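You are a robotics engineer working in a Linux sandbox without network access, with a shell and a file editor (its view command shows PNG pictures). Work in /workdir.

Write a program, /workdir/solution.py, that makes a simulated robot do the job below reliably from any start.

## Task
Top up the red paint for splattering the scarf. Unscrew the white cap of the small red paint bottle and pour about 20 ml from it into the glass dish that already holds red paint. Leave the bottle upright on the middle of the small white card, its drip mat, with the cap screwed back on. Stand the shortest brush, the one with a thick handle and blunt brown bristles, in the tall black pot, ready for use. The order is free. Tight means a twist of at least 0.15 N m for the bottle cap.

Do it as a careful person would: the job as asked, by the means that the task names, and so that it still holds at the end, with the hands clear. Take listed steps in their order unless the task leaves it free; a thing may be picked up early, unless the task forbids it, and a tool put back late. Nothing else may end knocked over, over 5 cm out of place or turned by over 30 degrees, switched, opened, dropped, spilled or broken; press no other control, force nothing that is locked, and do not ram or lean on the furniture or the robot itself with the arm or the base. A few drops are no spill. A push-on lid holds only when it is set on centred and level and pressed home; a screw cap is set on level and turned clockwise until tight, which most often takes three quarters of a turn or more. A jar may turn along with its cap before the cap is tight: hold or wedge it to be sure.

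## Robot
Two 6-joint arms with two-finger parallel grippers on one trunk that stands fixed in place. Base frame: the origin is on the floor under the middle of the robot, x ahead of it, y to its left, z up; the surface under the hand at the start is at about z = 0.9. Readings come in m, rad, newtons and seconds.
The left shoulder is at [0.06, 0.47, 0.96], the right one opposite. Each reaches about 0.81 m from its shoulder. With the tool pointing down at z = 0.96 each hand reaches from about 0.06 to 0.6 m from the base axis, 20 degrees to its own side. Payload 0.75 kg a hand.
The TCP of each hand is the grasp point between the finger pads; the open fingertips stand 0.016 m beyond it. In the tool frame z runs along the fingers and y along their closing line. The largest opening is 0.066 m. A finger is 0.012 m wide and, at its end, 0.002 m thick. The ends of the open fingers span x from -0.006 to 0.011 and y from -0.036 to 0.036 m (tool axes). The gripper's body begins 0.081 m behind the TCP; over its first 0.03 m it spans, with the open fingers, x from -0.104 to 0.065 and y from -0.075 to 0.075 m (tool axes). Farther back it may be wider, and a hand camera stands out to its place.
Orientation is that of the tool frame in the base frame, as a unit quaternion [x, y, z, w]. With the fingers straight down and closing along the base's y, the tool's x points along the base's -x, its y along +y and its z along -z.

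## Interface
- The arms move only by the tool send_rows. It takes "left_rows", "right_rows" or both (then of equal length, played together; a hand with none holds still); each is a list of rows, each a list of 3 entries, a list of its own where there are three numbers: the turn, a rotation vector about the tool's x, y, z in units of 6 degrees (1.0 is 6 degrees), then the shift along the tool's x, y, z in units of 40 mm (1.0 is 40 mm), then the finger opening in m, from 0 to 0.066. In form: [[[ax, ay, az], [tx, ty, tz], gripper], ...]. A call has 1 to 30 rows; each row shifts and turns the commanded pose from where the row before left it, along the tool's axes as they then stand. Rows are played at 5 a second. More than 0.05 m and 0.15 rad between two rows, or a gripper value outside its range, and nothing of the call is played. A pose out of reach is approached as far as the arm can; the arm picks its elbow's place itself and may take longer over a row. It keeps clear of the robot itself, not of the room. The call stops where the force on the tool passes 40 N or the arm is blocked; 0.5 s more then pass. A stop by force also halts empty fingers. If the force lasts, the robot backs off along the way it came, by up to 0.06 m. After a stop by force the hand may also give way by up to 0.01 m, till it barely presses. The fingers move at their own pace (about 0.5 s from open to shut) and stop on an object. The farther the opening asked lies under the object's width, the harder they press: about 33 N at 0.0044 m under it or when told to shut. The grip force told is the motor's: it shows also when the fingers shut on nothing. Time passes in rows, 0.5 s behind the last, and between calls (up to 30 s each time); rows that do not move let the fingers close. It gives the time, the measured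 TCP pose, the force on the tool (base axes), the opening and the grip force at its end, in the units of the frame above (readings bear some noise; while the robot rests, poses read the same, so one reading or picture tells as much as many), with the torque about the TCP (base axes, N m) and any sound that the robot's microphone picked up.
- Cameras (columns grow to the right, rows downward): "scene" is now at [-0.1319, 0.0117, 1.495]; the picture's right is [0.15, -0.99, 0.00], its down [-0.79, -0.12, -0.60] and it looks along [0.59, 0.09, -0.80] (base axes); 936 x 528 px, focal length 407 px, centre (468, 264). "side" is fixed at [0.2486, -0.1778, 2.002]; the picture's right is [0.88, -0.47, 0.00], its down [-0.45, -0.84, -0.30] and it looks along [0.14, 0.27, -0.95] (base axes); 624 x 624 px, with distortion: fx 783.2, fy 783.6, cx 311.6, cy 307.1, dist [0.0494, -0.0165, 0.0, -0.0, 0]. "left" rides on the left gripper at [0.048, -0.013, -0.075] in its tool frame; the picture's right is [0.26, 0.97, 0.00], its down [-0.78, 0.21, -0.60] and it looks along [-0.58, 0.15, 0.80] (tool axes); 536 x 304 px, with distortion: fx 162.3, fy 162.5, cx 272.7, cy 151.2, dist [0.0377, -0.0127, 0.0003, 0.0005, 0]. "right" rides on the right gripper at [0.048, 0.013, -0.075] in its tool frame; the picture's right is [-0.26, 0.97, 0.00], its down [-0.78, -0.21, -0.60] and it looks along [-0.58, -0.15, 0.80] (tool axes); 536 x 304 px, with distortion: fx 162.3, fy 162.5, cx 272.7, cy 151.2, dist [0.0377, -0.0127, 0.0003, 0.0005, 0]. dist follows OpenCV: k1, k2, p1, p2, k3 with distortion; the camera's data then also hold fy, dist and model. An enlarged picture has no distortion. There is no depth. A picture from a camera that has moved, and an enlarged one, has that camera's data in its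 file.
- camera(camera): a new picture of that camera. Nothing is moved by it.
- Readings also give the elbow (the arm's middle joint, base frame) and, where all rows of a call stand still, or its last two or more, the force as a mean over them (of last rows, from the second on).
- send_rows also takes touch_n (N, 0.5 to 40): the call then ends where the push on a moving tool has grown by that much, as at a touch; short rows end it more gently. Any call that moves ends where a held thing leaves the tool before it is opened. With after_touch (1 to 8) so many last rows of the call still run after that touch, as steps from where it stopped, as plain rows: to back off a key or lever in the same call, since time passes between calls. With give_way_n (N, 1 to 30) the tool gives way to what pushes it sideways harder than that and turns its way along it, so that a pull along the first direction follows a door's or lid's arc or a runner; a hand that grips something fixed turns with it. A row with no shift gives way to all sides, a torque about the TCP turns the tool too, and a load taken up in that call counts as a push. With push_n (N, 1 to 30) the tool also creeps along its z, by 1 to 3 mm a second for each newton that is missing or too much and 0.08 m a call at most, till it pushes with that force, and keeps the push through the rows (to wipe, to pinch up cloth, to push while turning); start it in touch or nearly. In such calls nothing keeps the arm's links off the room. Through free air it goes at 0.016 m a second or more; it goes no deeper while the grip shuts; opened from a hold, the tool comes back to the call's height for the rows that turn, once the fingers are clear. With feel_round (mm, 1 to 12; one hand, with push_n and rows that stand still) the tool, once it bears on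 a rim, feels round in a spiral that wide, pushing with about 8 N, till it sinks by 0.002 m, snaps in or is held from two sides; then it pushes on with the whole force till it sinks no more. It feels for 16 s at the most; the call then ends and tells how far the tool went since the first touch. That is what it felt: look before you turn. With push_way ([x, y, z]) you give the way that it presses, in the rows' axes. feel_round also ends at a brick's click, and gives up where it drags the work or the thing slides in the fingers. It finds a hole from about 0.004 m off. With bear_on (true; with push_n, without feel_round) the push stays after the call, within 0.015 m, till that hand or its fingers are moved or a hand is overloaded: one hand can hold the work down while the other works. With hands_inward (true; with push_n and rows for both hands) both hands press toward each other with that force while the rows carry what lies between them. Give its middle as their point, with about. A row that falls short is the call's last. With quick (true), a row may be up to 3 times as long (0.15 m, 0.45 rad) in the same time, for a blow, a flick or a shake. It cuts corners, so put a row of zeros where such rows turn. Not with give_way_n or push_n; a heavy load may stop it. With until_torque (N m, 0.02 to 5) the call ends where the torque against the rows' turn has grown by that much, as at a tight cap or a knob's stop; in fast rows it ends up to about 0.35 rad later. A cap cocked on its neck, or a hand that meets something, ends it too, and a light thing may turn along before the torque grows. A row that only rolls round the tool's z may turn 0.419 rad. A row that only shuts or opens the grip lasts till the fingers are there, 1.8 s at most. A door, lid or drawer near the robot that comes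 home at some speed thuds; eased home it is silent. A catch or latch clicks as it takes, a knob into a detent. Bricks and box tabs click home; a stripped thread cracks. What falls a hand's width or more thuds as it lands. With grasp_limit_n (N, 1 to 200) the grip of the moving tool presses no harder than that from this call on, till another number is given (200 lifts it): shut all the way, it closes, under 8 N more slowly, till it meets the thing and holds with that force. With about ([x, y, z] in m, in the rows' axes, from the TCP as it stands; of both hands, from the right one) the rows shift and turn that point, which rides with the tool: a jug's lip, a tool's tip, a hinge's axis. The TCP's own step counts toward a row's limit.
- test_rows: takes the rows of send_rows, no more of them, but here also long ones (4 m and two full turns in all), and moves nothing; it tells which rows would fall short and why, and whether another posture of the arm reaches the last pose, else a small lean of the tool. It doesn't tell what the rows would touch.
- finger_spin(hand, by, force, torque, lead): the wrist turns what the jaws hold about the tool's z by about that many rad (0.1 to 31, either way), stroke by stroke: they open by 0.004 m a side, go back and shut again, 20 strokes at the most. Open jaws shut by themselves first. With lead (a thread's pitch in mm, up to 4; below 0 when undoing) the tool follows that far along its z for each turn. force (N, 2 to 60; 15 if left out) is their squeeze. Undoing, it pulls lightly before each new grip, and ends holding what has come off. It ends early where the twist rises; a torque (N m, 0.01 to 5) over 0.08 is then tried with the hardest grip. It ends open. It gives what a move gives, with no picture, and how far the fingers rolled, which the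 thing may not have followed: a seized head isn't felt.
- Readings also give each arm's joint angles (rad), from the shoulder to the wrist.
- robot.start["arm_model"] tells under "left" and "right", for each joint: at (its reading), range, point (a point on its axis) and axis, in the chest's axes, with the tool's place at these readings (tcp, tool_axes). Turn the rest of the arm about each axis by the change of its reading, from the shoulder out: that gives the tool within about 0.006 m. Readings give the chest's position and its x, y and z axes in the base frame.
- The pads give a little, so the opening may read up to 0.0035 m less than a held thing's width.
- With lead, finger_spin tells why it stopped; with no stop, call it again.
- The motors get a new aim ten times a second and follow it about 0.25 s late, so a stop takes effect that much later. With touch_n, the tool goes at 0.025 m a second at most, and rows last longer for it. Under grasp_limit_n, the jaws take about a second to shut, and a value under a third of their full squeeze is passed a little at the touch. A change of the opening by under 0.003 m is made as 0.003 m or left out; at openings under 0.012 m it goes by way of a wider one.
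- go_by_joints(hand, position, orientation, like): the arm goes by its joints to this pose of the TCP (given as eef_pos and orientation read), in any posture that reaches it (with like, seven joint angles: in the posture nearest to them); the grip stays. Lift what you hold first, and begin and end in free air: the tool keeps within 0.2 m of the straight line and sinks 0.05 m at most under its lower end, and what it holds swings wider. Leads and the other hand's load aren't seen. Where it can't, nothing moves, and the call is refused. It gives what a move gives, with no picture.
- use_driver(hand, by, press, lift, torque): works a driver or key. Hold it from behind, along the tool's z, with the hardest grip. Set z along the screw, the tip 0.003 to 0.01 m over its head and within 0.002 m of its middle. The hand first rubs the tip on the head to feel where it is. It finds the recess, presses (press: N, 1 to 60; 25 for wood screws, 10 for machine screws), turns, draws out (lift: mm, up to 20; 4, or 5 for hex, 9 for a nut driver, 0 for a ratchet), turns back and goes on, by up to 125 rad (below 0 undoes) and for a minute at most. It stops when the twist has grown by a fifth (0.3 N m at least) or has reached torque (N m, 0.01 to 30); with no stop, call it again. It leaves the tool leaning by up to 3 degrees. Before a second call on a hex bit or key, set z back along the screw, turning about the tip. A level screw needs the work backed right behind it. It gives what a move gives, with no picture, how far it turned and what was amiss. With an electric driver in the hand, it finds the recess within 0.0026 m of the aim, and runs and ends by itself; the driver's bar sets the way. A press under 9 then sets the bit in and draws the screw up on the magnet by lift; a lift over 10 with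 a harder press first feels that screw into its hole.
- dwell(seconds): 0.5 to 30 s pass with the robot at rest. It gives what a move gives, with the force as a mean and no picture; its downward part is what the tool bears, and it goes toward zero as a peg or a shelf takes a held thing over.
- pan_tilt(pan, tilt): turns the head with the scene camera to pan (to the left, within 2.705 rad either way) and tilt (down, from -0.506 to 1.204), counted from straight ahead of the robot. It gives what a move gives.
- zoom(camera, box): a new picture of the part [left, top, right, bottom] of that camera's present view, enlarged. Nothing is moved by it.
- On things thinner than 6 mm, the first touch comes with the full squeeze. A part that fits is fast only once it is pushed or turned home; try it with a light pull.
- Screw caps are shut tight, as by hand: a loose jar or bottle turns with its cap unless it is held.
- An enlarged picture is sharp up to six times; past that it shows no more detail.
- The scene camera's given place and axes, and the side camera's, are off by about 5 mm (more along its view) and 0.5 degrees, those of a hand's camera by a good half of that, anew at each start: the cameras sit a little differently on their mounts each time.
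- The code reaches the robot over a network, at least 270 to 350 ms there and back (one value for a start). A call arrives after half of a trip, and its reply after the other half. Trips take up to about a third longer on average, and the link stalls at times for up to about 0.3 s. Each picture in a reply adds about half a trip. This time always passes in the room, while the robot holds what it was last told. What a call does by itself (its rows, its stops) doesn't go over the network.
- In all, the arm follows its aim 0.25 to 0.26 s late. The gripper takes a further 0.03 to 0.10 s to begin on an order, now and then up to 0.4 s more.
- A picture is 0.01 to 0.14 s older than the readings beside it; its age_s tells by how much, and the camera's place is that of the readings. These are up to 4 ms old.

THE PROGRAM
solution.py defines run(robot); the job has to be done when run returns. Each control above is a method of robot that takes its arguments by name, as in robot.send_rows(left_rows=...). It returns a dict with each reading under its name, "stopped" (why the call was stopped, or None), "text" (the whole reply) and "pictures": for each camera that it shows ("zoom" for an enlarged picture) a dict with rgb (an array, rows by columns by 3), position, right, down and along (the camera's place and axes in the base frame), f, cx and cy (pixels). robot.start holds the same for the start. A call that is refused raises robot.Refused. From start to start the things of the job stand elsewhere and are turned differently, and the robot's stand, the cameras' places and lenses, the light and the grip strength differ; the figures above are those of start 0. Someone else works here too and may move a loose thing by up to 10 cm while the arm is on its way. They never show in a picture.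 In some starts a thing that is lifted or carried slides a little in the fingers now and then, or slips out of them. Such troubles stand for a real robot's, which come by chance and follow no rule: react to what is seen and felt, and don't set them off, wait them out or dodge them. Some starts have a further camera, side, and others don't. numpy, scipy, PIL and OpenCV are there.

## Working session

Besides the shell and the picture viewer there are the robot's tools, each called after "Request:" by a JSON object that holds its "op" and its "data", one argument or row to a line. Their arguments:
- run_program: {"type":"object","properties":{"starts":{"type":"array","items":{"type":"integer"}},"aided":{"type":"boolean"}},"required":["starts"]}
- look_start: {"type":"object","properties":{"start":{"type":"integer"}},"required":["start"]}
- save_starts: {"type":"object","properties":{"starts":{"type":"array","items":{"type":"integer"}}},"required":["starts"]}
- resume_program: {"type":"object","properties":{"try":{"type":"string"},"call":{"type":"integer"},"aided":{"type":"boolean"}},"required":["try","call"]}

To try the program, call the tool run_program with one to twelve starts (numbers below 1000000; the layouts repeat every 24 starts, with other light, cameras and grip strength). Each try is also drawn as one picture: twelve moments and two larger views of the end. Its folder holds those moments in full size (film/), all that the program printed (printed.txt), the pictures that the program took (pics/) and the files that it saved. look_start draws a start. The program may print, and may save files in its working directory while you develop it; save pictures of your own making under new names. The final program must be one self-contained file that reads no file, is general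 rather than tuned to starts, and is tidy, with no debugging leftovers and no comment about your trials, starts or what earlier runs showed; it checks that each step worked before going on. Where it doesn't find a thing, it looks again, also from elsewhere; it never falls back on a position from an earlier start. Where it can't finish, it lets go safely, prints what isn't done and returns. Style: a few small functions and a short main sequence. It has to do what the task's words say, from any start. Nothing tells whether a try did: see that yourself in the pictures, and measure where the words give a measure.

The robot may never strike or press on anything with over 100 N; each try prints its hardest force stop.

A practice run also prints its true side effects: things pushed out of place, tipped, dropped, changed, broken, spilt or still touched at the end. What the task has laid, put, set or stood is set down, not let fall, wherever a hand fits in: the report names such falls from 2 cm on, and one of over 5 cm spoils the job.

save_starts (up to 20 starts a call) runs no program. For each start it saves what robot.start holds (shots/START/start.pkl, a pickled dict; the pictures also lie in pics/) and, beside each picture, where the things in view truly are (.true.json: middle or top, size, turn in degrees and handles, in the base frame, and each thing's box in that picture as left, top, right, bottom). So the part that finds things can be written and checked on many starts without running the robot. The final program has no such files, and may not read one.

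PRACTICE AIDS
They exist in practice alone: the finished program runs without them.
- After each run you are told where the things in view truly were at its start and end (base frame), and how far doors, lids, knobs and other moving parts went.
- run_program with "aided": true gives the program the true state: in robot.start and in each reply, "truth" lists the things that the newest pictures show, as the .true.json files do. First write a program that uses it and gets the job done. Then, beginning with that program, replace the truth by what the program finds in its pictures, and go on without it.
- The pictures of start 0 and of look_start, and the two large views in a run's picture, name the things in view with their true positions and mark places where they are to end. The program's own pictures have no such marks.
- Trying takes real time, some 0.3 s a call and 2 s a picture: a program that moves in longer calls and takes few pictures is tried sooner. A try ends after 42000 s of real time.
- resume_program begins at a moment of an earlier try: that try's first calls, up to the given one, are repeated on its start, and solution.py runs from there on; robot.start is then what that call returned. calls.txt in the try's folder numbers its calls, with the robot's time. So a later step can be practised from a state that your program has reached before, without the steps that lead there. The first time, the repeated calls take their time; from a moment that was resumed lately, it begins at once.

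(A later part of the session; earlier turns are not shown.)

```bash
    """How far a posture is from stretch, a straight wrist and the joints' ends, on the scale of a clearance."""
    ends = min((q - JOINT_LOW).min(), (JOINT_HIGH - q).min())
    return AMPLE * min((q[2] - 0.55) / 0.5, (abs(q[4]) - 0.12) / 0.35, (ends - 0.03) / 0.3)


def merit(values):
    """A worst-case score, with the mean as a tie-breaker."""
    values = np.minimum(values, AMPLE)
    return values.min() + 0.2 * values.mean() * (values.min() > 0)


def best_way(cell, arm, ways, without=(), start=None, **shape):
    """Of several ways (lists of poses) the roomiest one: its score, itself and the joint angles at its start."""
    clearance, best = cell.room(arm, without, **shape), NO_WAY
    for way in ways:
        for q in [start] if start is not None else [q for q in arm.postures(way[0]) if abs(q[3]) < 1.9]:
            path = arm.follow([T for a, b in zip(way, way[1:]) for T in between(a, b, 0.03, 0.2)], q)
            if path is None:
                continue
            eases = [ease(p) for p in [q] + path]
            if merit(eases + [AMPLE] * len(eases)) > best[0]:
                score = merit(eases + [clearance(p) for p in [q] + path]) * (1 - 0.03 * abs(q[3]) - 0.01 * abs(q[5]))
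                best = max(best, (score, way, q), key=first_item)
    return best


def require(plan, what):
    if plan[0] <= 0:
        raise Trouble(f"there is no room to {what}")
    return plan[1:]


def look_at(cell, arm, name):
    """Make sure with a hand's camera that a thing is about where it is thought to be, and note its exact place."""
    place, held = fit_on_table(cell.snapshot(arm), name, cell.places[name], 30)
    log("look", name, twist(inv(cell.places[name]) @ place) / MM, held)  #D
    if held < 0.45 or apart(place, cell.places[name]) > 0.012:
        raise Trouble(f"the {name} is not where it was")
    cell.places[name] = place


def grasp(cell, arm, name, way, q, opening, width, force=200):
    """Go to the start of the way, steer to its second pose by the hand's camera and grasp the thing there."""
    grip = inv(cell.places[name]) @ way[1]
    arm.set_grip(opening)
    cell.travel(arm, q)
    look_at(cell, arm, name)
    arm.line(behind(cell.places[name] @ grip, 0.035), tolerance=2 * MM)
    look_at(cell, arm, name)
    arm.line(cell.places[name] @ grip, 0.005, MM)
    in_hand = inv(arm.pose) @ cell.places[name]
    arm.set_grip(0, force)
    log("grasp", name, arm.hand, arm.opening, cell.robot.last[arm.hand + "_grip_force"])  #D
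    arm.check_hold(name, width)
    return in_hand @ shift(*-in_hand[1, :3] * in_hand[1, 3])


def held_pose(cell, arm, outline, in_hand):
    """Where a held thing sits in the tool's frame, seen anew. It can only have slid along the finger pads."""
    views = [cell.snapshot(arm), cell.zoom(arm.pose[:3, 3], 0.09)]
    spread, best = [0.008, 0.0005, 0.008, 0.005, 0.15, 0.005], (0, None)
    for swing in np.array([0, 14, -14, 28, -28]) * DEG:
        guess = turn(1, swing) @ in_hand
        (pose,), (held,) = fit_poses(views, [(outline, arm.pose @ guess, spread, inv(guess))], 30)
        best = max(best, (held - 0.1 * abs(swing), inv(arm.pose) @ pose), key=first_item)
        if best[0] > 0.6:
            break
    log("held", twist(best[1] @ inv(in_hand)) / MM, best[0])  #D
    if best[0] < 0.4:
        raise Trouble(f"what the {arm.hand} hand holds cannot be made out")
    return best[1]


def set_down(arm, goal, opening):
    """Lower what the hand holds till the tool is at the goal, let go and back off."""
    arm.line(above(goal, 0.008), tolerance=MM)
    arm.line(above(goal, -MM), 0.002, 2 * MM)
    let_go(arm, opening)


def let_go(arm, opening):
    arm.set_grip(opening)
    arm.line(behind(arm.pose, 0.07), 0.007, 0.01)


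E
cat > src/g_brush.py <<'E'
# ---------------------------------------------------------------- the brush

BRUSH_BALLS = np.vstack([balls(grid(np.linspace(-70, -30, 6), 0, 7), 5), balls(grid(np.linspace(-20, 66, 9), 0, 7), 7.5)])
FERRULE, HANDLE_END, BRUSH_WIDTH, BRUSH_OPENING = 0.045, -0.0735, 0.013, 0.032
POT_FLOOR, POT_WALL = 0.007, np.c_[circle(38, 0, 48)[:, :2], np.tile([0.0025, 0.125], (48, 1))]


def brush_grip(along, slant, roll):
    """The tool in the lying brush's frame, slanted towards the handle, its fingertips just clear of the table."""
    T = tool_pose([along, 0, 0.007], np.pi, slant * DEG, roll) @ shift(-0.004)
    finger = carry(T, FINGER)
    return T @ shift(z=((finger[:, 2] - finger[:, 3]).min() - MM) / np.sin(slant * DEG))


def stands_in_pot(grip):
    """For each lean the lowest pose in the pot's frame at which the hand can let go, and how far the brush then sinks."""
    found = []
    for lean in np.arange(-10, 25, 8) * DEG:
        fits = []
        for offset in np.arange(-24, 25, 4) * MM:
            for drop in np.arange(2, 30, 2) * MM:
                height = POT_FLOOR + drop + (FERRULE - HANDLE_END) * np.cos(lean)
                pose = shift(offset, 0, height) @ turn(1, lean - np.pi / 2) @ shift(-FERRULE, 0, -0.007)
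                if gaps(carry(pose, BRUSH_BALLS), POT_WALL).min() < 6 * MM:
                    break
                room = gaps(carry(pose @ grip, hand_balls(BRUSH_OPENING)), POT_WALL).min()
                if room > 4 * MM:
                    fits.append((drop - 0.1 * room - HANDLE_END * (np.cos(lean) - np.cos(27 * DEG)), pose))
                    break
        found += sorted(fits, key=first_item)[:1]
    return found


def plan_stand(cell, arm, grip):
    """The best way to lower the brush into the pot when it is held by this grip."""
    pot, plans = cell.places["pot"][:3, 3], [NO_WAY]
    for sink, pose in stands_in_pot(grip):
        ends = [shift(*pot) @ turn(2, bearing(arm.hand, pot) + off) @ pose @ grip for off in np.arange(-60, 61, 15) * DEG]
        ways = [[above(T, 0.14), T] for T in ends]
        score, way, q = best_way(cell, arm, ways, ["pot", "brush"], opening=BRUSH_OPENING, load=NOTHING)
        plans.append((score * np.interp(sink, [0.012, 0.022, 0.04], [1, 0.5, 0.1]), way, q))
    return max(plans, key=first_item)


def plan_take(cell, arm, grip, place):
    T = place @ grip
    return best_way(cell, arm, [[behind(T, 0.07), T, above(T, 0.05)]], ["brush", "table"], opening=BRUSH_OPENING)


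def best_take(cell, stands, place):
    """The best (score, arm, grip) by which a brush that lies at the place gets into the pot."""
    best = NO_WAY
    for score, arm, grip in sorted(stands, key=first_item, reverse=True):
        if score > best[0]:
            best = max(best, (min(score, plan_take(cell, arm, grip, place)[0]), arm, grip), key=first_item)
    return best


def plan_relay(cell, stands):
    """The best (score, arm, grip, place) by which to lay the brush handier on the table first."""
    grips = [brush_grip(along, slant, roll) for along in (0.035, -0.015) for slant in (70, 90, 110) for roll in (0, np.pi)]
    takes = [(plan_take(cell, arm, grip, cell.places["brush"])[0], arm, grip) for arm in cell.arms for grip in grips]
    edge, best = cell.places["table edge"], NO_WAY
    others = np.vstack([cell.obstacles(["brush"])[1:], [*cell.places["card"][:2, 3], 0.065, TABLE + 0.02]])
    for y in np.arange(-0.3, 0.16, 0.05):
        for yaw in np.arange(0, 360, 30) * DEG:
            place = edge @ shift(0.045 + 0.045 * abs(np.cos(yaw)), y - edge[1, 3]) @ turn(2, yaw)
            free = 2 * gaps(carry(place, BRUSH_BALLS), others).min()
            onward = min(free, best_take(cell, [s for s in stands if s[0] > best[0]], place)[0]) if free > best[0] else 0
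            if onward > best[0]:
                score, arm, grip = best_take(cell, takes, place)
                best = max(best, (min(score, onward) - 0.01 * apart(place, cell.places["brush"]), arm, grip, place), key=first_item)
    return best


def pick_brush(cell, arm, grip):
    way, q = require(plan_take(cell, arm, grip, cell.places["brush"]), "take the brush")
    in_hand = grasp(cell, arm, "brush", way, q, BRUSH_OPENING, BRUSH_WIDTH)
    arm.line(above(arm.pose, 0.05), tolerance=0.01)
    return held_brush(cell, arm, in_hand)


def held_brush(cell, arm, in_hand):
    arm.check_hold("brush", BRUSH_WIDTH)
    in_hand = held_pose(cell, arm, OUTLINES["brush"], in_hand)
    arm.load = carry(in_hand, BRUSH_BALLS)
    return in_hand


def lay_brush(cell, arm, in_hand, place):
    goal = place @ inv(in_hand)
    _, q = require(best_way(cell, arm, [[above(goal, 0.04), goal]], ["brush", "table"]), "lay the brush down")
    cell.travel(arm, q, ["brush"])
    set_down(arm, place @ inv(held_brush(cell, arm, in_hand)), BRUSH_OPENING)


def lower_into_pot(cell, arm, in_hand):
    """Carry the brush over the pot, see that both are as planned, and stand it inside on its handle."""
    for _ in range(3):
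        way, q = require(plan_stand(cell, arm, inv(in_hand)), "stand the brush in the pot")
        cell.travel(arm, q, ["brush"])
        pot, end = cell.places["pot"], way[1] @ in_hand
        in_hand = held_brush(cell, arm, in_hand)
        survey(cell, "pot")
        goal = cell.places["pot"] @ inv(pot) @ end @ inv(in_hand)
        if np.linalg.norm((goal - way[1])[:3, 3]) < 0.008 and angle_between(goal[:3, 2], way[1][:3, 2]) < 5 * DEG:
            arm.line(above(goal, 0.14), tolerance=3 * MM)
            arm.line(above(goal, 0.03), tolerance=2 * MM)
            arm.line(goal, 0.004, 1.5 * MM)
            arm.set_grip(BRUSH_OPENING)
            arm.line(above(behind(arm.pose, 0.04), 0.04), 0.006, 0.01)
            return
    raise Trouble("the brush could not be brought over the pot")


def brush_in_pot(cell):
    """Whether something bright stands in the pot's dark mouth."""
    view = close_up(cell, "pot", cell.places["pot"])
    mouth = apply(cell.places["pot"], np.vstack([circle(radius, 125, 90) for radius in range(2, 33)]))
    light = sample(view.lab, view.project(mouth))[:, 0]
    log("in pot", np.percentile(light, [10, 50, 90, 96, 98, 99]))  #D
    return np.percentile(light, 98) > np.median(light) + 45


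def stand_brush(cell):
    """Stand the brush in the pot, bristles up. Where it lies awkwardly, it is first laid handier."""
    grips = [brush_grip(FERRULE, slant, roll) for slant in (55, 66, 78, 90) for roll in (0, np.pi)]
    for may_relay in (True, False):
        survey_all(cell)
        stands = [(plan_stand(cell, arm, grip)[0], arm, grip) for arm in cell.arms for grip in grips]
        direct = best_take(cell, stands, cell.places["brush"])
        relay = plan_relay(cell, stands) if may_relay and direct[0] < 0.02 else NO_WAY
        log("brush plans", direct[0], relay[0])  #D
        if relay[0] < 1.2 * direct[0] + 1e-6:
            break
        _, arm, grip, place = relay
        lay_brush(cell, arm, pick_brush(cell, arm, grip), place)
    arm, grip = require(direct, "bring the brush to the pot")
    lower_into_pot(cell, arm, pick_brush(cell, arm, grip))
    cell.park()
    survey(cell, "pot")
    if not brush_in_pot(cell):
        raise Trouble("the brush is not in the pot")
    cell.loose.remove("brush")
    del cell.places["brush"]


E
cat > src/h_bottle.py <<'E'
# ---------------------------------------------------------------- carrying and holding the bottle

BOTTLE_BALLS = np.vstack([balls(circle(12, 5, 8), 5), balls(grid(0, 0, [18, 34, 50, 62]), 17.5), balls(grid(0, 0, 85), 15)])
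CAP_GRIP, BODY_GRIP = 0.09, 0.04
CAP_WIDTH, BODY_WIDTH, CAP_OPENING = 0.031, 0.032, 0.054


def plan_cap_grip(cell, arm, place, pitch, roll):
    """The best way to reach the cap of a bottle standing at the place and to lift it."""
    point = place[:3, 3] + UP * CAP_GRIP
    grips = [tool_pose(point, bearing(arm.hand, point) + off, pitch, roll) for off in np.arange(-60, 61, 15) * DEG]
    return best_way(cell, arm, [[behind(T, 0.07), T, above(T, 0.04)] for T in grips], ["bottle"], opening=CAP_OPENING, load=NOTHING)


def plan_carry(cell, target):
    """The best (score, arm, pitch, roll) by which to take the bottle by its cap and stand it at the target."""
    plans = [(min(plan_cap_grip(cell, arm, place, pitch, roll)[0] for place in (cell.places["bottle"], target)) * (1 + 0.1 * pitch),
              arm, pitch, roll) for arm in cell.arms for pitch in np.array([80, 65, 50, 35]) * DEG for roll in (0, np.pi)]
    return max(plans, key=first_item)


def held_bottle(cell, arm, in_hand):
    arm.check_hold("bottle", CAP_WIDTH)
    in_hand = held_pose(cell, arm, OUTLINES["bottle"], in_hand)
    arm.load = carry(in_hand, BOTTLE_BALLS)
    return in_hand


def carry_bottle(cell, target):
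    """Take the closed bottle by its cap and stand it at the target."""
    arm, pitch, roll = require(plan_carry(cell, target), "carry the bottle")
    _, way, q = plan_cap_grip(cell, arm, cell.places["bottle"], pitch, roll)
    in_hand = grasp(cell, arm, "bottle", way, q, CAP_OPENING, CAP_WIDTH, 20)
    arm.line(above(arm.pose, 0.04), tolerance=0.01)
    in_hand = held_bottle(cell, arm, in_hand)
    way, q = require(plan_cap_grip(cell, arm, target, pitch, roll), "put the bottle down")
    cell.travel(arm, arm.follow(between(way[0], way[2], 0.03, 0.2), q)[-1], ["bottle"])
    in_hand = held_bottle(cell, arm, in_hand)
    place = shift(*target[:3, 3]) @ upright(arm.pose @ in_hand, 0) @ np.diag([1, 1, 1, 0]) + target * [0, 0, 0, 1]
    set_down(arm, place @ inv(in_hand), CAP_OPENING)
    cell.places["bottle"] = shift(*target[:3, 3])


def plan_hold(cell, place):
    """The best way for the left hand to the body of a bottle at the place, if the right one can turn its cap there."""
    grips = [tool_pose(place[:3, 3] + UP * BODY_GRIP, heading, 0.03) for heading in np.arange(-20, 11, 10) * DEG]
    score, way, q = best_way(cell, cell.left, [[behind(T, 0.06), T] for T in grips], ["bottle"], opening=OPEN)
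    top = tool_pose(place[:3, 3] + UP * CAP_GRIP, 0, np.pi / 2)
    spin = best_way(cell, cell.right, [[above(top, 0.08), top]], ["bottle"], opening=OPEN)[0]
    swept = gaps(np.array([[*top[:3, 3] + UP * 0.1, 0.125]]), cell.obstacles(["bottle"])[1:]).min()
    return min(score, spin, swept) + 0.3 * min(score, spin), way, q


def work_spot(cell):
    """A free spot near the table's edge, where both hands can get at the bottle."""
    edge = cell.places["table edge"]
    spots = [shift(*(edge @ shift(0.04, y - edge[1, 3]))[:3, 3]) for y in np.arange(-0.2, 0.06, 0.02)]
    others = cell.obstacles(["bottle"])[1:]
    return max(spots, key=lambda spot: min(plan_hold(cell, spot)[0], gaps(carry(spot, BOTTLE_BALLS), others).min()))


def hold_bottle(cell):
    """Bring the bottle to the work spot and take its body in the left hand."""
    survey_all(cell)
    spot = work_spot(cell)
    if plan_hold(cell, cell.places["bottle"])[0] < 0.6 * plan_hold(cell, spot)[0]:
        carry_bottle(cell, spot)
        cell.park()
    way, q = require(plan_hold(cell, cell.places["bottle"]), "hold the bottle")
    cell.bottle_in_hand = grasp(cell, cell.left, "bottle", way, q, OPEN, BODY_WIDTH)
    cell.left.load = carry(cell.bottle_in_hand, BOTTLE_BALLS)


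def place_bottle(cell):
    """Stand the bottle on the middle of the card, again if the card is found to lie elsewhere afterwards."""
    survey_all(cell)
    if apart(cell.places["bottle"], cell.places["card"]) > 0.006:
        carry_bottle(cell, cell.places["card"])
        survey_all(cell)
    log("on card", apart(cell.places["bottle"], cell.places["card"]) / MM)  #D
    if apart(cell.places["bottle"], cell.places["card"]) > 0.006:
        raise Trouble("the bottle is not on the middle of the card")


E
python - <<'E'
s=open('/workdir/src/h_bottle.py').read()
s=s.replace('''    place = shift(*target[:3, 3]) @ upright(arm.pose @ in_hand, 0) @ np.diag([1, 1, 1, 0]) + target * [0, 0, 0, 1]
    set_down(arm, place @ inv(in_hand), CAP_OPENING)
''','''    set_down(arm, upright(arm.pose @ in_hand, target) @ inv(in_hand), CAP_OPENING)
''')
open('/workdir/src/h_bottle.py','w').write(s)
s=open('/workdir/src/f_moves.py').read()
s=s.replace('''def upright(T, height=TABLE):
    """The pose stood upright at this height, without turning it about the vertical."""
    return shift(*T[:2, 3], height) @''','''def upright(T, place):
    """The pose stood upright at a place, without turning it about the vertical."""
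    return shift(*place[:3, 3]) @''')
open('/workdir/src/f_moves.py','w').write(s)
E
cat > src/i_cap.py <<'E'
# ---------------------------------------------------------------- the cap

OPEN_BOTTLE = revolved([(17, 5, 17, 65), (10.2, 78, 10.2, 93)], [(10.2, 94.3, 1), (16.9, 65.6, 0), (16.4, 1, 0)], 3)
CAP = revolved([(15.4, 79, 15.4, 96)], [(15.3, 76.9, -1), (15.1, 98.1, 1)], 2.5)
CAP_BALLS = balls(circle(8, 85, 6), 8)
MOUTH = shift(z=0.085)
THREAD_PITCH, STROKE_END, TIGHT = 0.0033, 2.65, 0.22


def rolled(arm, T, angle):
    """The joint angles for a tool pose that points down, with the last joint at this angle."""
    found = [q for spin in (0, np.pi) for q in arm.postures(T @ turn(2, spin)) if abs(q[3]) < 1.5]
    if not found:
        raise Trouble(f"the {arm.hand} hand cannot get over the cap")
    return np.r_[found[0][:5], angle]


def over_cap(cell, height, angle):
    """The right tool's pose on the bottle's axis, this high above its grip on the cap, and its joint angles."""
    q = rolled(cell.right, tool_pose(cell.places["bottle"][:3, 3] + UP * (CAP_GRIP + height), 0, np.pi / 2), angle)
    return cell.right.pose_at(q), q


def regrip(arm, angle):
    """Let go of the cap, roll back to the angle and take hold again."""
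    arm.set_grip(0.042)
    arm.roll(angle, rate=0.25)
    arm.set_grip(0)
    arm.check_hold("cap", CAP_WIDTH)


def unscrew(arm):
    while arm.q[5] > 0.2 - STROKE_END:
        before = arm.q[5]
        if arm.roll(-STROKE_END, THREAD_PITCH) or arm.q[5] > before - 0.1:
            raise Trouble("the cap does not turn")


def bottle_and_cap(cell):
    """The poses of the held bottle and the held cap, from all three cameras. The cap's frame is the closed bottle's."""
    left, right = cell.arms
    left.check_hold("bottle", BODY_WIDTH)
    right.check_hold("cap", CAP_WIDTH)
    views = [cell.snapshot(left), cell.snapshot(right), cell.zoom(left.pose[:3, 3] + UP * 0.06, 0.05)][::-1]
    spread = [0.004, 0.004, 0.004, 0.03, 0.03, 1e-6]
    things = [(OPEN_BOTTLE, left.pose @ cell.bottle_in_hand, spread, MOUTH), (CAP, right.pose @ cell.cap_in_hand, spread, MOUTH)]
    poses, held = fit_poses(views, things, 16)
    log("pair", held, apply(inv(poses[0] @ MOUTH) @ poses[1], UP * 0.085) / MM, poses[0][:3, 2], poses[1][:3, 2], poses[0][2, 3])  #D
    if min(held) < 0.4:
        raise Trouble("the cap and the bottle's neck cannot be made out")
    return poses


def lift_cap(cell):
    """Try the cap with a short pull and, if the bottle stays behind, lift it off. Tells whether it came."""
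    left, right = cell.arms
    start, level = right.pose, left.pose[2, 3]
    right.line(above(start, 0.01), 0.003, 0.004)
    log("pull", (left.pose[2, 3] - level) / MM, (right.pose - start)[2, 3] / MM)  #D
    if (right.pose - start)[2, 3] - (left.pose[2, 3] - level) < 0.005:
        right.line(start, 0.003, 2 * MM)
        return False
    right.line(above(start, 0.032), 0.005, 2 * MM)
    return True


def take_cap_off(cell):
    """Turn the cap, which the right hand holds, till it comes off the bottle."""
    right = cell.right
    for angle in (0, STROKE_END, STROKE_END):
        unscrew(right)
        regrip(right, angle)
        unscrew(right)
        cell.cap_in_hand = inv(right.pose) @ above(cell.left.pose @ cell.bottle_in_hand, 0.003)
        if lift_cap(cell):
            right.load = carry(cell.cap_in_hand, CAP_BALLS)
            bottle, cap = bottle_and_cap(cell)
            cell.bottle_in_hand, cell.cap_in_hand = inv(cell.left.pose) @ bottle, inv(right.pose) @ cap
            return
    raise Trouble("the cap does not come off")


def open_bottle(cell):
    cell.places["bottle"] = upright(np.eye(4), cell.left.pose @ cell.bottle_in_hand)
    start, q = over_cap(cell, 0.07, STROKE_END)
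    grasp(cell, cell.right, "bottle", [start, above(start, -0.07)], q, CAP_OPENING, CAP_WIDTH)
    take_cap_off(cell)


def hold_cap_aside(cell):
    """Take the cap out of the bottle's way and hold it low over a free part of the table."""
    arm = cell.right
    low = TABLE + 0.012 - carry(arm.pose, arm.load)[:, 2].min() + 0.008
    ways = [[arm.pose, shift(x, y) @ arm.pose, shift(x, y, low) @ arm.pose] for x in (0.03, 0.08) for y in (-0.2, -0.25, -0.3)]
    way, _ = require(best_way(cell, arm, ways, ["bottle", "table"], arm.q), "hold the cap aside")
    arm.line(way[1], tolerance=0.01)
    arm.line(way[2])


def set_cap_on(cell):
    """Centre the cap over the neck, level with it, and lower it until it sits on the thread."""
    left, right = cell.arms
    cell.cap_in_hand = held_pose(cell, right, CAP, cell.cap_in_hand)
    bottle, cap = left.pose @ cell.bottle_in_hand, right.pose @ cell.cap_in_hand
    right.line(above(right.pose, bottle[2, 3] + 0.035 - cap[2, 3]), tolerance=0.01)
    for gap in (0.035, 0.026, 0.026, 0.026):
        right.line(above(upright(right.pose @ cell.cap_in_hand, bottle), gap) @ inv(cell.cap_in_hand), 0.007, MM)
        bottle, cap = bottle_and_cap(cell)
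        bottle = upright(bottle, bottle @ MOUTH) @ inv(MOUTH)
        cell.cap_in_hand = inv(right.pose) @ upright(cap, cap @ MOUTH) @ inv(MOUTH)
        if gap < 0.03 and apart(bottle, cap @ MOUTH) < 1.5 * MM:
            break
    right.line(above(upright(right.pose @ cell.cap_in_hand, bottle), 0.002) @ inv(cell.cap_in_hand), 0.002, 0.003)
    bottle, cap = bottle_and_cap(cell)
    if (cap - bottle)[2, 3] > 0.007:
        raise Trouble("the cap does not sit on the neck")


def tighten(arm):
    """Turn the cap clockwise till it resists. Gives the angle that it took."""
    turned = 0
    while turned < 5 * np.pi:
        if arm.q[5] > STROKE_END - 0.2:
            regrip(arm, 0.2 - STROKE_END)
        before = arm.q[5]
        stopped = arm.roll(STROKE_END, THREAD_PITCH, until_torque=TIGHT)
        turned += max(arm.q[5] - before, 0.1)
        log("tighten", turned, arm.torque, stopped)  #D
        if arm.torque > TIGHT:
            return turned
    raise Trouble("the cap does not get tight")


def close_bottle(cell):
    set_cap_on(cell)
    if tighten(cell.right) < np.pi:
        take_cap_off(cell)
        raise Trouble("the cap went on crooked")
    let_go(cell.right, CAP_OPENING)


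def release_bottle(cell):
    cell.park(cell.right)
    place = cell.left.pose @ cell.bottle_in_hand
    cell.places["bottle"] = shift(*place[:2, 3], TABLE)
    cell.left.line(upright(place, cell.places["bottle"]) @ inv(cell.bottle_in_hand), 0.002, 2 * MM)
    let_go(cell.left, OPEN)


E
cat > src/j_pour.py <<'E'
# ---------------------------------------------------------------- pouring

LIP = shift(0.01, 0, 0.094)
DISH_RADIUS, WANTED = 0.0313, 20.0
ML_PER_M = np.pi * DISH_RADIUS**2 * 1e6


def pour_pose(dish, heading, lean, tilt):
    """The bottle with its lip over the dish, its x axis along the heading, then tilted towards heading + lean."""
    height = np.interp(tilt / DEG, [0, 45, 60, 70, 80, 100], [165, 100, 80, 70, 63, 60]) * MM
    return shift(*dish[:3, 3]) @ turn(2, heading + lean) @ shift(-0.006, 0, height) @ turn(1, tilt) @ inv(LIP) @ turn(2, -lean)


def far_wall(view, dish, heights):
    """Points on the far side of the dish's inner wall, by height and direction."""
    away = np.arctan2(*(dish - view.pose)[1::-1, 3]) + np.linspace(-50, 50, 41) * DEG
    ring = DISH_RADIUS * np.stack([np.cos(away), np.sin(away), 0 * away], 1)
    return dish[:3, 3] + ring + heights[:, None, None] * UP


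def paint_level(cell):
    """The height of the paint in the dish: the lowest edge that runs all along the far wall."""
    view = cell.zoom(cell.places["dish"][:3, 3] + UP * 0.02, 0.04)
    dish, held = fit_on_table(view, "dish", cell.places["dish"], 20)
    heights = np.arange(8, 33, 0.1) * MM
    wall = sample(view.lab, view.project(far_wall(view, dish, heights)))
    edge = np.minimum(np.linalg.norm(wall[10:] - wall[:-10], axis=2), 15).mean(1)
    peaks = [i for i in range(8, len(edge) - 8) if edge[i] > 4.5 and edge[i] == edge[i - 8:i + 9].max()]
    log("level", held, [(heights[i + 5] / MM, edge[i]) for i in peaks])  #D
    if held < 0.55 or not peaks or apart(dish, cell.places["dish"]) > 0.004:
        raise Trouble("the paint in the dish cannot be seen where it was")
    near = slice(peaks[0] - 8, peaks[0] + 9)
    return np.average(heights[5:][near], weights=np.maximum(edge[near] - 0.6 * edge[peaks[0]], 0))


def hides_dish(cell, q):
    """Whether the left arm at these joint angles is between the head and the dish."""
    view = copy(cell.camera)
    view.blockers = carry(inv(view.pose), cell.left.balls(q)) + [0, 0, 0, 0.015]
    return view.hidden(apply(inv(view.pose) @ cell.places["dish"], circle(34, 30, 16))).any()


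def plan_pour(cell):
    """The tool's pose for a tilt of the bottle over the dish, and an upright pose beside it that leaves the dish in view."""
    arm, dish, in_hand = cell.left, cell.places["dish"], cell.bottle_in_hand
    facing = turn(2, -np.arctan2(*in_hand[2, 1::-1]))
    plans = []
    for heading in np.arange(-60, 31, 15) * DEG:
        for lean in np.arange(-60, 61, 15) * DEG:
            def tilted(tilt, heading=heading, lean=lean):
                return pour_pose(dish, heading, lean, tilt) @ facing @ inv(cell.bottle_in_hand)
            way = [arm.pose] + [tilted(tilt * DEG) for tilt in (0, 25, 45, 60, 80, 105)]
            plans.append((best_way(cell, arm, [way], ["bottle"], arm.q)[0] * (1 - 0.05 * abs(heading)), tilted))
    for score, tilted in sorted(plans, key=first_item, reverse=True)[:8]:
        sides = [shift(x, y) @ tilted(0) for y in (-0.1, 0.1, -0.14, 0.14, 0.18) for x in (-0.04, 0)]
        sides = [T for T in sides if not any(hides_dish(cell, q) for q in arm.postures(T))]
        aside, way, _ = best_way(cell, arm, [[arm.pose, T, tilted(0)] for T in sides], ["bottle"], arm.q)
        log("pour plan", score, aside, np.array(tilted.__defaults__) / DEG)  #D
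        if min(score, aside) > 0.004:
            return tilted, way[1]
    raise Trouble("there is no room to pour")


def follow_slide(cell):
    """See whether the open bottle has slid in the left hand, and allow for it."""
    cell.left.check_hold("bottle", BODY_WIDTH)
    in_hand = held_pose(cell, cell.left, OPEN_BOTTLE, cell.bottle_in_hand)
    slide = twist(in_hand @ inv(cell.bottle_in_hand))
    if np.linalg.norm(slide[:3]) > 3 * MM or np.linalg.norm(slide[3:]) > 3 * DEG:
        cell.bottle_in_hand, cell.left.load = in_hand, carry(in_hand, BOTTLE_BALLS)


def pour_portion(arm, tilted, aside, tilt):
    """Tilt the bottle over the dish for a moment and bring it back upright beside it."""
    angles = np.r_[np.linspace(0, tilt - 12 * DEG, 16)[1:], tilt - np.array([8, 5, 3, 1.5, 0.5, 0]) * DEG]
    arm.trace(between(arm.pose, tilted(0), 0.015, 0.06) + [tilted(a) for a in angles])
    arm.wait(1.5)
    log("tilt", tilt / DEG, twist(inv(tilted(tilt)) @ arm.pose) / MM, truth("paint bottle"))  #D
    arm.trace([tilted(a) for a in np.linspace(tilt, 0, 16)[1:]] + between(tilted(0), aside, 0.015, 0.06))


def pour(cell):
    """Pour in portions of growing tilt, reading the dish's level after each, until about the wanted amount is in."""
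    arm = cell.left
    arm.line(above(arm.pose, TABLE + 0.072 - (arm.pose @ cell.bottle_in_hand)[2, 3]), tolerance=0.01)
    follow_slide(cell)
    survey(cell, "dish")
    tilted, aside = plan_pour(cell)
    arm.line(aside, 0.015, 0.01)
    cell.first_level = cell.first_level or paint_level(cell)
    rate = 3.2
    while True:
        before, cell.poured = cell.poured, (paint_level(cell) - cell.first_level) * ML_PER_M
        log("poured", cell.poured)  #D
        if cell.poured > WANTED - 1.5:
            return
        if cell.tilt > 112 * DEG:
            raise Trouble("the bottle gives no more paint")
        rate = max(0.7 * rate, 1) if cell.poured - before < 1 and before > 2 else rate
        follow_slide(cell)
        cell.tilt += np.clip((WANTED - cell.poured) / rate, 0.6, 4) * DEG
        pour_portion(arm, tilted, aside, cell.tilt)


def bring_bottle_back(cell):
    """Stand the open bottle on the work spot again, still held."""
    arm = cell.left
    arm.line(above(cell.hold, 0.072), 0.015, 0.01)
    follow_slide(cell)
    goal = upright(arm.pose @ cell.bottle_in_hand, cell.places["bottle"]) @ inv(cell.bottle_in_hand)
    arm.line(above(goal, 0.008), tolerance=2 * MM)
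    arm.line(goal, 0.002, 2 * MM)


E
sed -i 's/^from contextlib import closing$/from contextlib import closing\nfrom copy import copy/' src/a_geometry.py
cat > src/k_main.py <<'E'
# ---------------------------------------------------------------- the job

def run(robot):
    robot = Tap(robot)  #D
    cell = Cell(robot)
    cell.first_level, cell.poured, cell.tilt = None, 0.0, 72 * DEG
    go_on(cell, 0)


def keep_hold(cell):
    cell.hold = cell.left.pose


STEPS = [prepare, stand_brush, hold_bottle, open_bottle, keep_hold, hold_cap_aside, pour, bring_bottle_back, close_bottle, release_bottle, place_bottle]


def go_on(cell, first):
    for i, step in enumerate(STEPS):
        if i >= first:
            save(cell, f"s{i}_{step.__name__}")
            try:
                step(cell)
            except Trouble as trouble:
                print("TROUBLE", step.__name__, trouble)
                if step is not prepare:
                    return
                step(cell)
E
cat > dev/hooks.py <<'E'
import pickle, time as _time
np.set_printoptions(precision=2, suppress=True, linewidth=170, legacy='1.25')
NM={'card':'blank gift card','pot':'brush pot','dish':'red paint dish','bottle':'paint bottle','brush':'stencil brush'}
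TAP=[None]; SKETCH=[True]
def _f(a):
    if isinstance(a,float) or isinstance(a,np.floating): return f'{a:.4g}'
    if isinstance(a,np.ndarray): return np.array2string(a,precision=3 if abs(a).max()<1.01 else 1)
    if isinstance(a,(list,tuple)): return '['+' '.join(_f(b) for b in a)+']'
    return str(a)
def log(*a): print(f'[{TAP[0].n if TAP[0] else 0}]',*map(_f,a))
def truth(name):
    t=TAP[0].truth.get(name); return t and (t['centre'],t['yaw'],t['tilt'])
def sketch(sightings,x):
    if not (TAP[0] and SKETCH[0]): return
    views=[]
    for v,_,_ in sightings:
        if not any(v is w for w in views): views.append(v)
    ims=[]
    for v in views:
        px=np.vstack([expected_edges(v,o,p(x))[1] for w,o,p in sightings if w is v])
        im=v.rgb[...,::-1].copy()
        for a in px: cv2.circle(im,tuple(np.round(a*8).astype(int)),9,(0,255,0),-1,cv2.LINE_AA,3)
        c=(px.min(0)+px.max(0))/2 if len(px) else v.size/2; h=int(min(max(150,np.ptp(px,axis=0).max()*.65 if len(px) else 999),v.size[1]/2))
        c=np.clip(c,h,v.size-h).astype(int)
        ims.append(cv2.resize(im[c[1]-h:c[1]+h,c[0]-h:c[0]+h],(330,330),interpolation=cv2.INTER_AREA))
    TAP[0].k+=1; cv2.imwrite(f'fit_{TAP[0].n:04d}_{TAP[0].k:03d}.jpg',np.hstack(ims))
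class Tap:
    """counts calls, keeps the newest truth"""
    def __init__(s,robot,n=0): s._r=robot; s.n=n; s.k=0; s.start=robot.start; s.Refused=robot.Refused; s.truth={}; s.last=None; s._t(robot.start); TAP[0]=s
    def _t(s,r):
        seen=set()
        for t in r.get('truth',[]):
            if t['name'] not in seen: s.truth[t['name']]=t; seen.add(t['name'])
    def __getattr__(s,k):
        if k.startswith('_'): raise AttributeError(k)
        f=getattr(s._r,k)
        def g(**kw):
            s.n+=1; r=f(**kw); s._t(r)
            if 'time_s' in r and 'left_opening' in r: s.last=r
            if r.get('stopped'): print(f'[{s.n}] {k} STOPPED:',str(r['stopped'])[:200])
            for key in r:
                if 'sound' in key or 'heard' in key: print(f'[{s.n}] SOUND',key,r[key])
            return r
        return g
def save(cell,name):
    r=cell.robot
    d={k:v for k,v in vars(cell).items() if k not in('robot','left','right','arms')}
    arms=[{k:v for k,v in vars(a).items() if k not in('robot','twin')} for a in cell.arms]
    d['camera']=cell.camera and vars(cell.camera)
    pickle.dump((d,arms,r.n,r.truth),open(name+'.pkl','wb'))
    print('==',name,'call',r.n,'t',r.last and r.last['time_s'])
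def load(robot,path):
    d,arms,n,truth=pickle.load(open(path,'rb'))
    r=None
    if robot is not None: r=Tap(robot,n); r.truth={**truth,**r.truth}
    cell=Cell.__new__(Cell); vars(cell).update(d); cell.robot=r
    if d['camera']: cell.camera=View.__new__(View); vars(cell.camera).update(d['camera'])
    cell.left,cell.right=cell.arms=Arm.__new__(Arm),Arm.__new__(Arm)
    for a,v,t in zip(cell.arms,arms,cell.arms[::-1]): vars(a).update(v); a.robot=r; a.twin=t
    return cell
E
cp dev/core.py dev/core_old.py
cat > dev/core.py <<'E'
import glob as _g
for _f in sorted(_g.glob('/workdir/src/*.py'))+['/workdir/dev/hooks.py']:
    exec(compile(open(_f).read(), _f, 'exec'))
E
cat > dev/build.py <<'E'
"""build.py [final]: solution.py as one file, with or without the development hooks"""
import sys,glob,re
parts=[open(f).read().strip('\n') for f in sorted(glob.glob('/workdir/src/*.py'))]
s='\n\n\n'.join(parts)+'\n'
if sys.argv[1:]==['final']: s=''.join(l for l in s.splitlines(True) if not l.rstrip().endswith('#D'))
else: s+='\n\n'+open('/workdir/dev/hooks.py').read()
if len(sys.argv)>2: s+=f'\ndef run(robot):\n    go_on(load(robot,"{glob.glob(f"/workdir/runs/{sys.argv[1]}/s{sys.argv[2]}_*.pkl")[0]}"),{sys.argv[2]})\n'
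open('/workdir/solution.py','w').write(s)
E
python dev/build.py; cd dev; cat > t15.py <<'E'
from off import *
import time
for n in range(24):
    cell=offline(n); t=time.time()
    grips = [brush_grip(FERRULE, slant, roll) for slant in (55, 66, 78, 90) for roll in (0, np.pi)]
    stands = [(plan_stand(cell, arm, grip)[0], arm, grip) for arm in cell.arms for grip in grips]
    direct = best_take(cell, stands, cell.places["brush"]); t1=time.time()-t
    relay = plan_relay(cell, stands) if direct[0] < 0.02 else NO_WAY; t2=time.time()-t
    del cell.places['brush']
    spot=work_spot(cell); c1=plan_carry(cell,spot); h=plan_hold(cell,spot); cell.places['bottle']=spot; c2=plan_carry(cell,cell.places['card'])
    log(n,'direct',direct[0],direct[1] and direct[1].hand,'relay',relay[0],relay[1] and (relay[1].hand,relay[3][:2,3]),'spot',spot[:2,3],h[0],c1[0],c1[1].hand,c1[2]/DEG,c2[0],c2[1].hand,c2[2]/DEG,t1,t2,time.time()-t)
E
python t15.py
```

```text
[0] 0 direct 0.01489 left relay 0.02603 [left [0.285 0.1  ]] spot [ 0.28 -0.04] 0.02214 0.04004 left 65 0.04008 left 65 2.102 3.473 4.325
[0] 1 direct 0 None relay 0.02615 [right [ 0.324 -0.2  ]] spot [ 0.28 -0.04] 0.02214 0.04004 right 65 0.04008 right 65 1.981 2.969 3.781
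[0] 2 direct 0.02506 right relay 0 None spot [ 0.28 -0.04] 0.02214 0.03644 left 35 0.03914 left 50 2.059 2.059 2.902
[0] 3 direct 0.00769 left relay 0.02548 [right [ 0.307 -0.15 ]] spot [ 0.28 -0.04] 0.02214 0.04004 left 65 0.04008 left 65 1.96 3.056 3.852
[0] 4 direct 0.01912 left relay 0.02626 [right [ 0.307 -0.1  ]] spot [ 0.28 -0.04] 0.02214 0.04004 left 65 0.04008 left 65 2.123 3.573 4.373
[0] 5 direct 0.02112 right relay 0 None spot [ 0.28 -0.04] 0.02214 0.04004 right 65 0.04008 right 65 1.7 1.7 2.55
[0] 6 direct 0.01362 left relay 0.02583 [left [ 0.324 -0.05 ]] spot [ 0.28 -0.04] 0.02214 0.03644 left 35 0.03914 left 50 2.165 3.419 4.224
[0] 7 direct 0.01598 right relay 0.02615 [right [ 0.357 -0.25 ]] spot [ 0.33 -0.06] 0.02208 0.03644 right 35 0.04008 right 65 1.945 3.028 3.749
[0] 8 direct 0.02628 right relay 0 None spot [ 0.28 -0.04] 0.02214 0.03644 left 35 0.03914 left 50 2.087 2.087 2.934
[0] 9 direct 0.0264 right relay 0 None spot [ 0.38 -0.1 ] 0.02144 0.03914 right 50 0.04008 right 65 1.987 1.987 2.582
[0] 10 direct 0.02158 right relay 0 None spot [ 0.28 -0.04] 0.02214 0.04004 right 65 0.04008 right 65 1.665 1.665 2.522
[0] 11 direct 0.006292 right relay 0.01307 [right [ 0.324 -0.05 ]] spot [ 0.28 -0.04] 0.02214 0.04004 left 65 0.04008 left 65 1.623 2.312 3.076
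[0] 12 direct 0.01598 right relay 0.02613 [right [ 0.385 -0.1  ]] spot [ 0.38 -0.1 ] 0.02144 0.03638 right 35 0.03914 right 50 1.908 2.848 3.377
[0] 13 direct 0.01362 left relay 0.02601 [left [ 0.33 -0.  ]] spot [ 0.28 -0.04] 0.02214 0.04004 left 65 0.04008 left 65 1.949 3.199 3.951
[0] 14 direct 0.02236 right relay 0 None spot [ 0.28 -0.04] 0.02214 0.03734 right 50 0.04008 right 65 1.74 1.74 2.573
[0] 15 direct 0.02254 right relay 0 None spot [ 0.28 -0.04] 0.02214 0.02874 right 35 0.04008 right 65 1.99 1.99 2.819
[0] 16 direct 0 None relay 0.0261 [left [ 0.307 -0.   ]] spot [ 0.28 -0.04] 0.02206 0.04004 left 65 0.04008 left 65 2.166 3.441 4.279
[0] 17 direct 0.016 right relay 0.02621 [right [ 0.307 -0.1  ]] spot [ 0.28 -0.04] 0.02214 0.03644 left 35 0.03914 left 50 2.154 3.528 4.316
[0] 18 direct 0.01598 right relay 0.02613 [left [ 0.324 -0.05 ]] spot [ 0.28 -0.04] 0.02214 0.03644 left 35 0.03914 left 50 2.21 3.53 4.419
[0] 19 direct 0.01481 right relay 0.01405 [right [ 0.33 -0.25]] spot [ 0.28 -0.04] 0.02214 0.03819 right 50 0.04008 right 65 1.781 2.418 3.246
[0] 20 direct 0.02626 right relay 0 None spot [ 0.33 -0.06] 0.02208 0.03459 right 35 0.03925 right 65 2.018 2.018 2.784
[0] 21 direct 0.01373 right relay 0.01355 [right [ 0.335 -0.15 ]] spot [ 0.33 -0.06] 0.02208 0.03642 right 35 0.03914 right 50 1.494 1.981 2.696
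[0] 22 direct 0.02616 right relay 0 None spot [ 0.33 -0.06] 0.02208 0.02964 right 35 0.04008 right 65 1.856 1.856 2.623
[0] 23 direct 0.02615 right relay 0 None spot [ 0.28 -0.04] 0.02214 0.0365 right 35 0.04008 right 65 2.051 2.051 2.996
```

Request:
{"op": "run_program", "data": {
  "starts": [1,2],
  "aided": true
}}

```text
start 1: the program ran to its end; ended at 538 s after 282 calls; force stops 0; side effects: red bottle is still touched; red bottle/cap is still touched; picture: runs/023_start1/film.png
truly, at the start (base frame, m): paint bottle middle [0.501, -0.1, 0.948], turned -90.0 degrees; red paint dish middle [0.369, 0.02, 0.918], turned -17.0 degrees; blank gift card middle [0.425, -0.09, 0.9], turned 0.0 degrees; stencil brush middle [0.336, -0.234, 0.907], turned -80.0 degrees; brush pot middle [0.443, -0.308, 0.962], turned 169.0 degrees; bottle cap middle [0.502, -0.1, 0.988], turned -90.0 degrees; yellow paint dish middle [0.631, -0.262, 0.918], turned 70.0 degrees
truly, at the end (base frame, m): paint bottle middle [0.28, -0.061, 0.947], turned -66.0 degrees; red paint dish middle [0.369, 0.02, 0.918], turned -17.0 degrees; blank gift card middle [0.425, -0.09, 0.9], turned 0.0 degrees; stencil brush middle [0.457, -0.311, 0.98], turned -15.0 degrees; brush pot middle [0.443, -0.308, 0.962], turned 169.0 degrees; bottle cap middle [0.28, -0.061, 1.027], turned 29.0 degrees; water glass middle [0.674, 0.005, 0.98], turned -90.0 degrees; yellow paint dish middle [0.631, -0.262, 0.918], turned 70.0 degrees
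line right [-2.3  0.1  0.1]
[123] search card 0.9983 [ 0.427 -0.09 ]
[125] search table edge 0.9426 [ 0.242 -0.174]
[126] search pot 0.8326 [ 0.445 -0.308]
[127] search dish 0.7669 [0.372 0.019]
[128] search bottle 0.6973 [ 0.505 -0.101]
[129] search brush 0.7417 [ 0.328 -0.197]
[129] brush plans 0.02655 0
[134] look brush [ -1.1  -0.   -0.   -0.   -0.  -12.1] 0.831
[138] line right [ 0.444 -0.597 -1.004]
[140] look brush [ 0.3 -0.3 -0.  -0.  -0.  -2.8] 0.8239
[145] line right [-0.544 -0.001  0.054]
[146] grasp brush right 0.013 31.8
[148] line right [-0.987 -0.955 -0.834]
[151] held [-0.1  0.3  0.7  1.7  2.6  4.6] 0.8344
[156] held [ 4.2 -0.6 -2.3  0.5 22.  -0.8] 0.8815
[158] search pot 0.8036 [ 0.445 -0.308]
[160] line right [-0.214 -0.663  0.984]
[162] line right [ 0.6 -1.2 -0.5]
[169] line right [-0.65   0.077 -0.331]
[172] line right [-2.1  0.1  0.9]
[176] search pot 0.827 [ 0.445 -0.308]
[177] in pot [ 10.5  19.3  50.6  68.2  93.5 111.1]
== s2_hold_bottle call 177 t 347.9
[179] search card 0.9983 [ 0.427 -0.09 ]
[181] search table edge 0.9391 [ 0.242 -0.154]
[182] search pot 0.8019 [ 0.445 -0.308]
[183] search dish 0.8598 [0.372 0.019]
[184] search bottle 0.6912 [ 0.505 -0.101]
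[189] look bottle [-0.544  0.201 -0.     0.     0.     0.   ] 0.7917
[194] line right [-1.  -1.7 -0.2]
[196] look bottle [ 0.397 -0.073 -0.     0.     0.     0.   ] 0.75
[204] line right [-1.1 -0.  -4.2]
[205] grasp bottle right 0.029 18.4
[207] line right [-0.4 -0.6 -1.9]
[210] held [-3.3  0.5  2.2  4.6 24.5 -2.3] 0.9173
[214] held [ 0.   0.1  0.   2.8 -2.5 -1.4] 0.8779
[217] line right [ 0.461 -0.533 -0.184]
[219] line right [0.5 0.1 2. ]
[222] line right [ 0.5 -1.1 -1.2]
[231] look bottle [ 2.6 -1.  -0.  -0.  -0.   0. ] 0.747
[239] line left [ 0.1 -0.8  2.8]
[241] look bottle [-0.039  0.074  0.     0.     0.     0.   ] 0.7195
[248] line left [0.306 0.051 0.511]
[249] grasp bottle left 0.0278 32.1
== s3_open_bottle call 249 t 473.2
[254] look bottle [-1.8 -0.2  0.  -0.   0.  -0. ] 0.974
[257] line right [-0.8 -0.2 -1.1]
[259] look bottle [-0.189  0.001  0.     0.    -0.    -0.   ] 0.9221
[265] line right [-0.137 -0.449  0.884]
[266] grasp bottle right 0.029 32
[275] line right [1.5 1.9 2.7]
[275] pull -0.8085 12.67
[277] line right [ 0.4 -0.6  1.1]
[282] pair [0.7177 0.8378] [ 1.1 -0.4 37.8] [-0.002  0.007  1.   ] [-0.032 -0.015  0.999] 0.8999
== s4_keep_hold call 282 t 536.3
== s5_hold_cap_aside call 282 t 536.3
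TROUBLE hold_cap_aside there is no room to hold the cap aside

start 2: the program ran to its end; ended at 1098 s after 582 calls; force stops 0; side effects: red bottle tipped; picture: runs/023_start2/film.png
truly, at the start (base frame, m): paint bottle middle [0.501, 0.0, 0.948], turned -90.0 degrees; red paint dish middle [0.442, 0.129, 0.918], turned -6.0 degrees; blank gift card middle [0.425, 0.01, 0.9], turned 0.0 degrees; stencil brush middle [0.307, 0.02, 0.907], turned -57.0 degrees; brush pot middle [0.452, -0.152, 0.962], turned -10.0 degrees
truly, at the end (base frame, m): paint bottle middle [0.62, 0.144, 0.016], turned -66.0 degrees; red paint dish middle [0.442, 0.129, 0.918], turned -6.0 degrees; blank gift card middle [0.425, 0.01, 0.9], turned 0.0 degrees; stencil brush middle [0.419, -0.107, 0.979], turned 31.0 degrees; brush pot middle [0.408, -0.114, 0.962], turned -10.0 degrees
the commanded pose is now the measured one
[546] send_rows STOPPED: stopped in row 3 (right hand): the torque grew by the amount asked; the commanded pose is now the measured one
[546] tighten 11.68 -0.3234 stopped in row 3 (right hand): the torque grew by the amount asked; the commanded pose is now the measured one
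[547] send_rows STOPPED: stopped in row 3 (right hand): the torque grew by the amount asked; the commanded pose is now the measured one
[547] tighten 11.78 -0.3278 stopped in row 3 (right hand): the torque grew by the amount asked; the commanded pose is now the measured one
[548] send_rows STOPPED: stopped in row 3 (right hand): the torque grew by the amount asked; the commanded pose is now the measured one
[548] tighten 11.88 -0.3443 stopped in row 3 (right hand): the torque grew by the amount asked; the commanded pose is now the measured one
[549] send_rows STOPPED: stopped in row 3 (right hand): the torque grew by the amount asked; the commanded pose is now the measured one
[549] tighten 11.98 -0.3461 stopped in row 3 (right hand): the torque grew by the amount asked; the commanded pose is now the measured one
[550] send_rows STOPPED: stopped in row 3 (right hand): the torque grew by the amount asked; the commanded pose is now the measured one
[550] tighten 12.08 -0.3209 stopped in row 3 (right hand): the torque grew by the amount asked; the commanded pose is now the measured one
[551] send_rows STOPPED: stopped in row 3 (right hand): the torque grew by the amount asked; the commanded pose is now the measured one
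[551] tighten 12.18 -0.1268 stopped in row 3 (right hand): the torque grew by the amount asked; the commanded pose is now the measured one
[552] send_rows STOPPED: stopped in row 3 (right hand): the held thing left the tool; the commanded pose is now the measured one
[552] tighten 12.46 -0.03466 stopped in row 3 (right hand): the held thing left the tool; the commanded pose is now the measured one
[553] tighten 15.43 0.2359 None
[556] line right [ 2.  -0.6 -0.3]
== s9_release_bottle call 556 t 1045.4
[561] line left [-0.3 -1.6  0.9]
[563] SOUND heard thud, thud, thud, thud
[564] line left [-2.8 -2.3 -1.9]
== s10_place_bottle call 564 t 1067.8
[569] search card 1 [0.428 0.004]
[572] search table edge 0.8991 [ 0.239 -0.442]
[573] search pot 0.7405 [ 0.411 -0.12 ]
[574] search dish 0.858 [0.446 0.123]
[574] search bottle 0.33 None
[577] search bottle 0.33 None
[580] search bottle 0.33 None
TROUBLE place_bottle the bottle was not found
```

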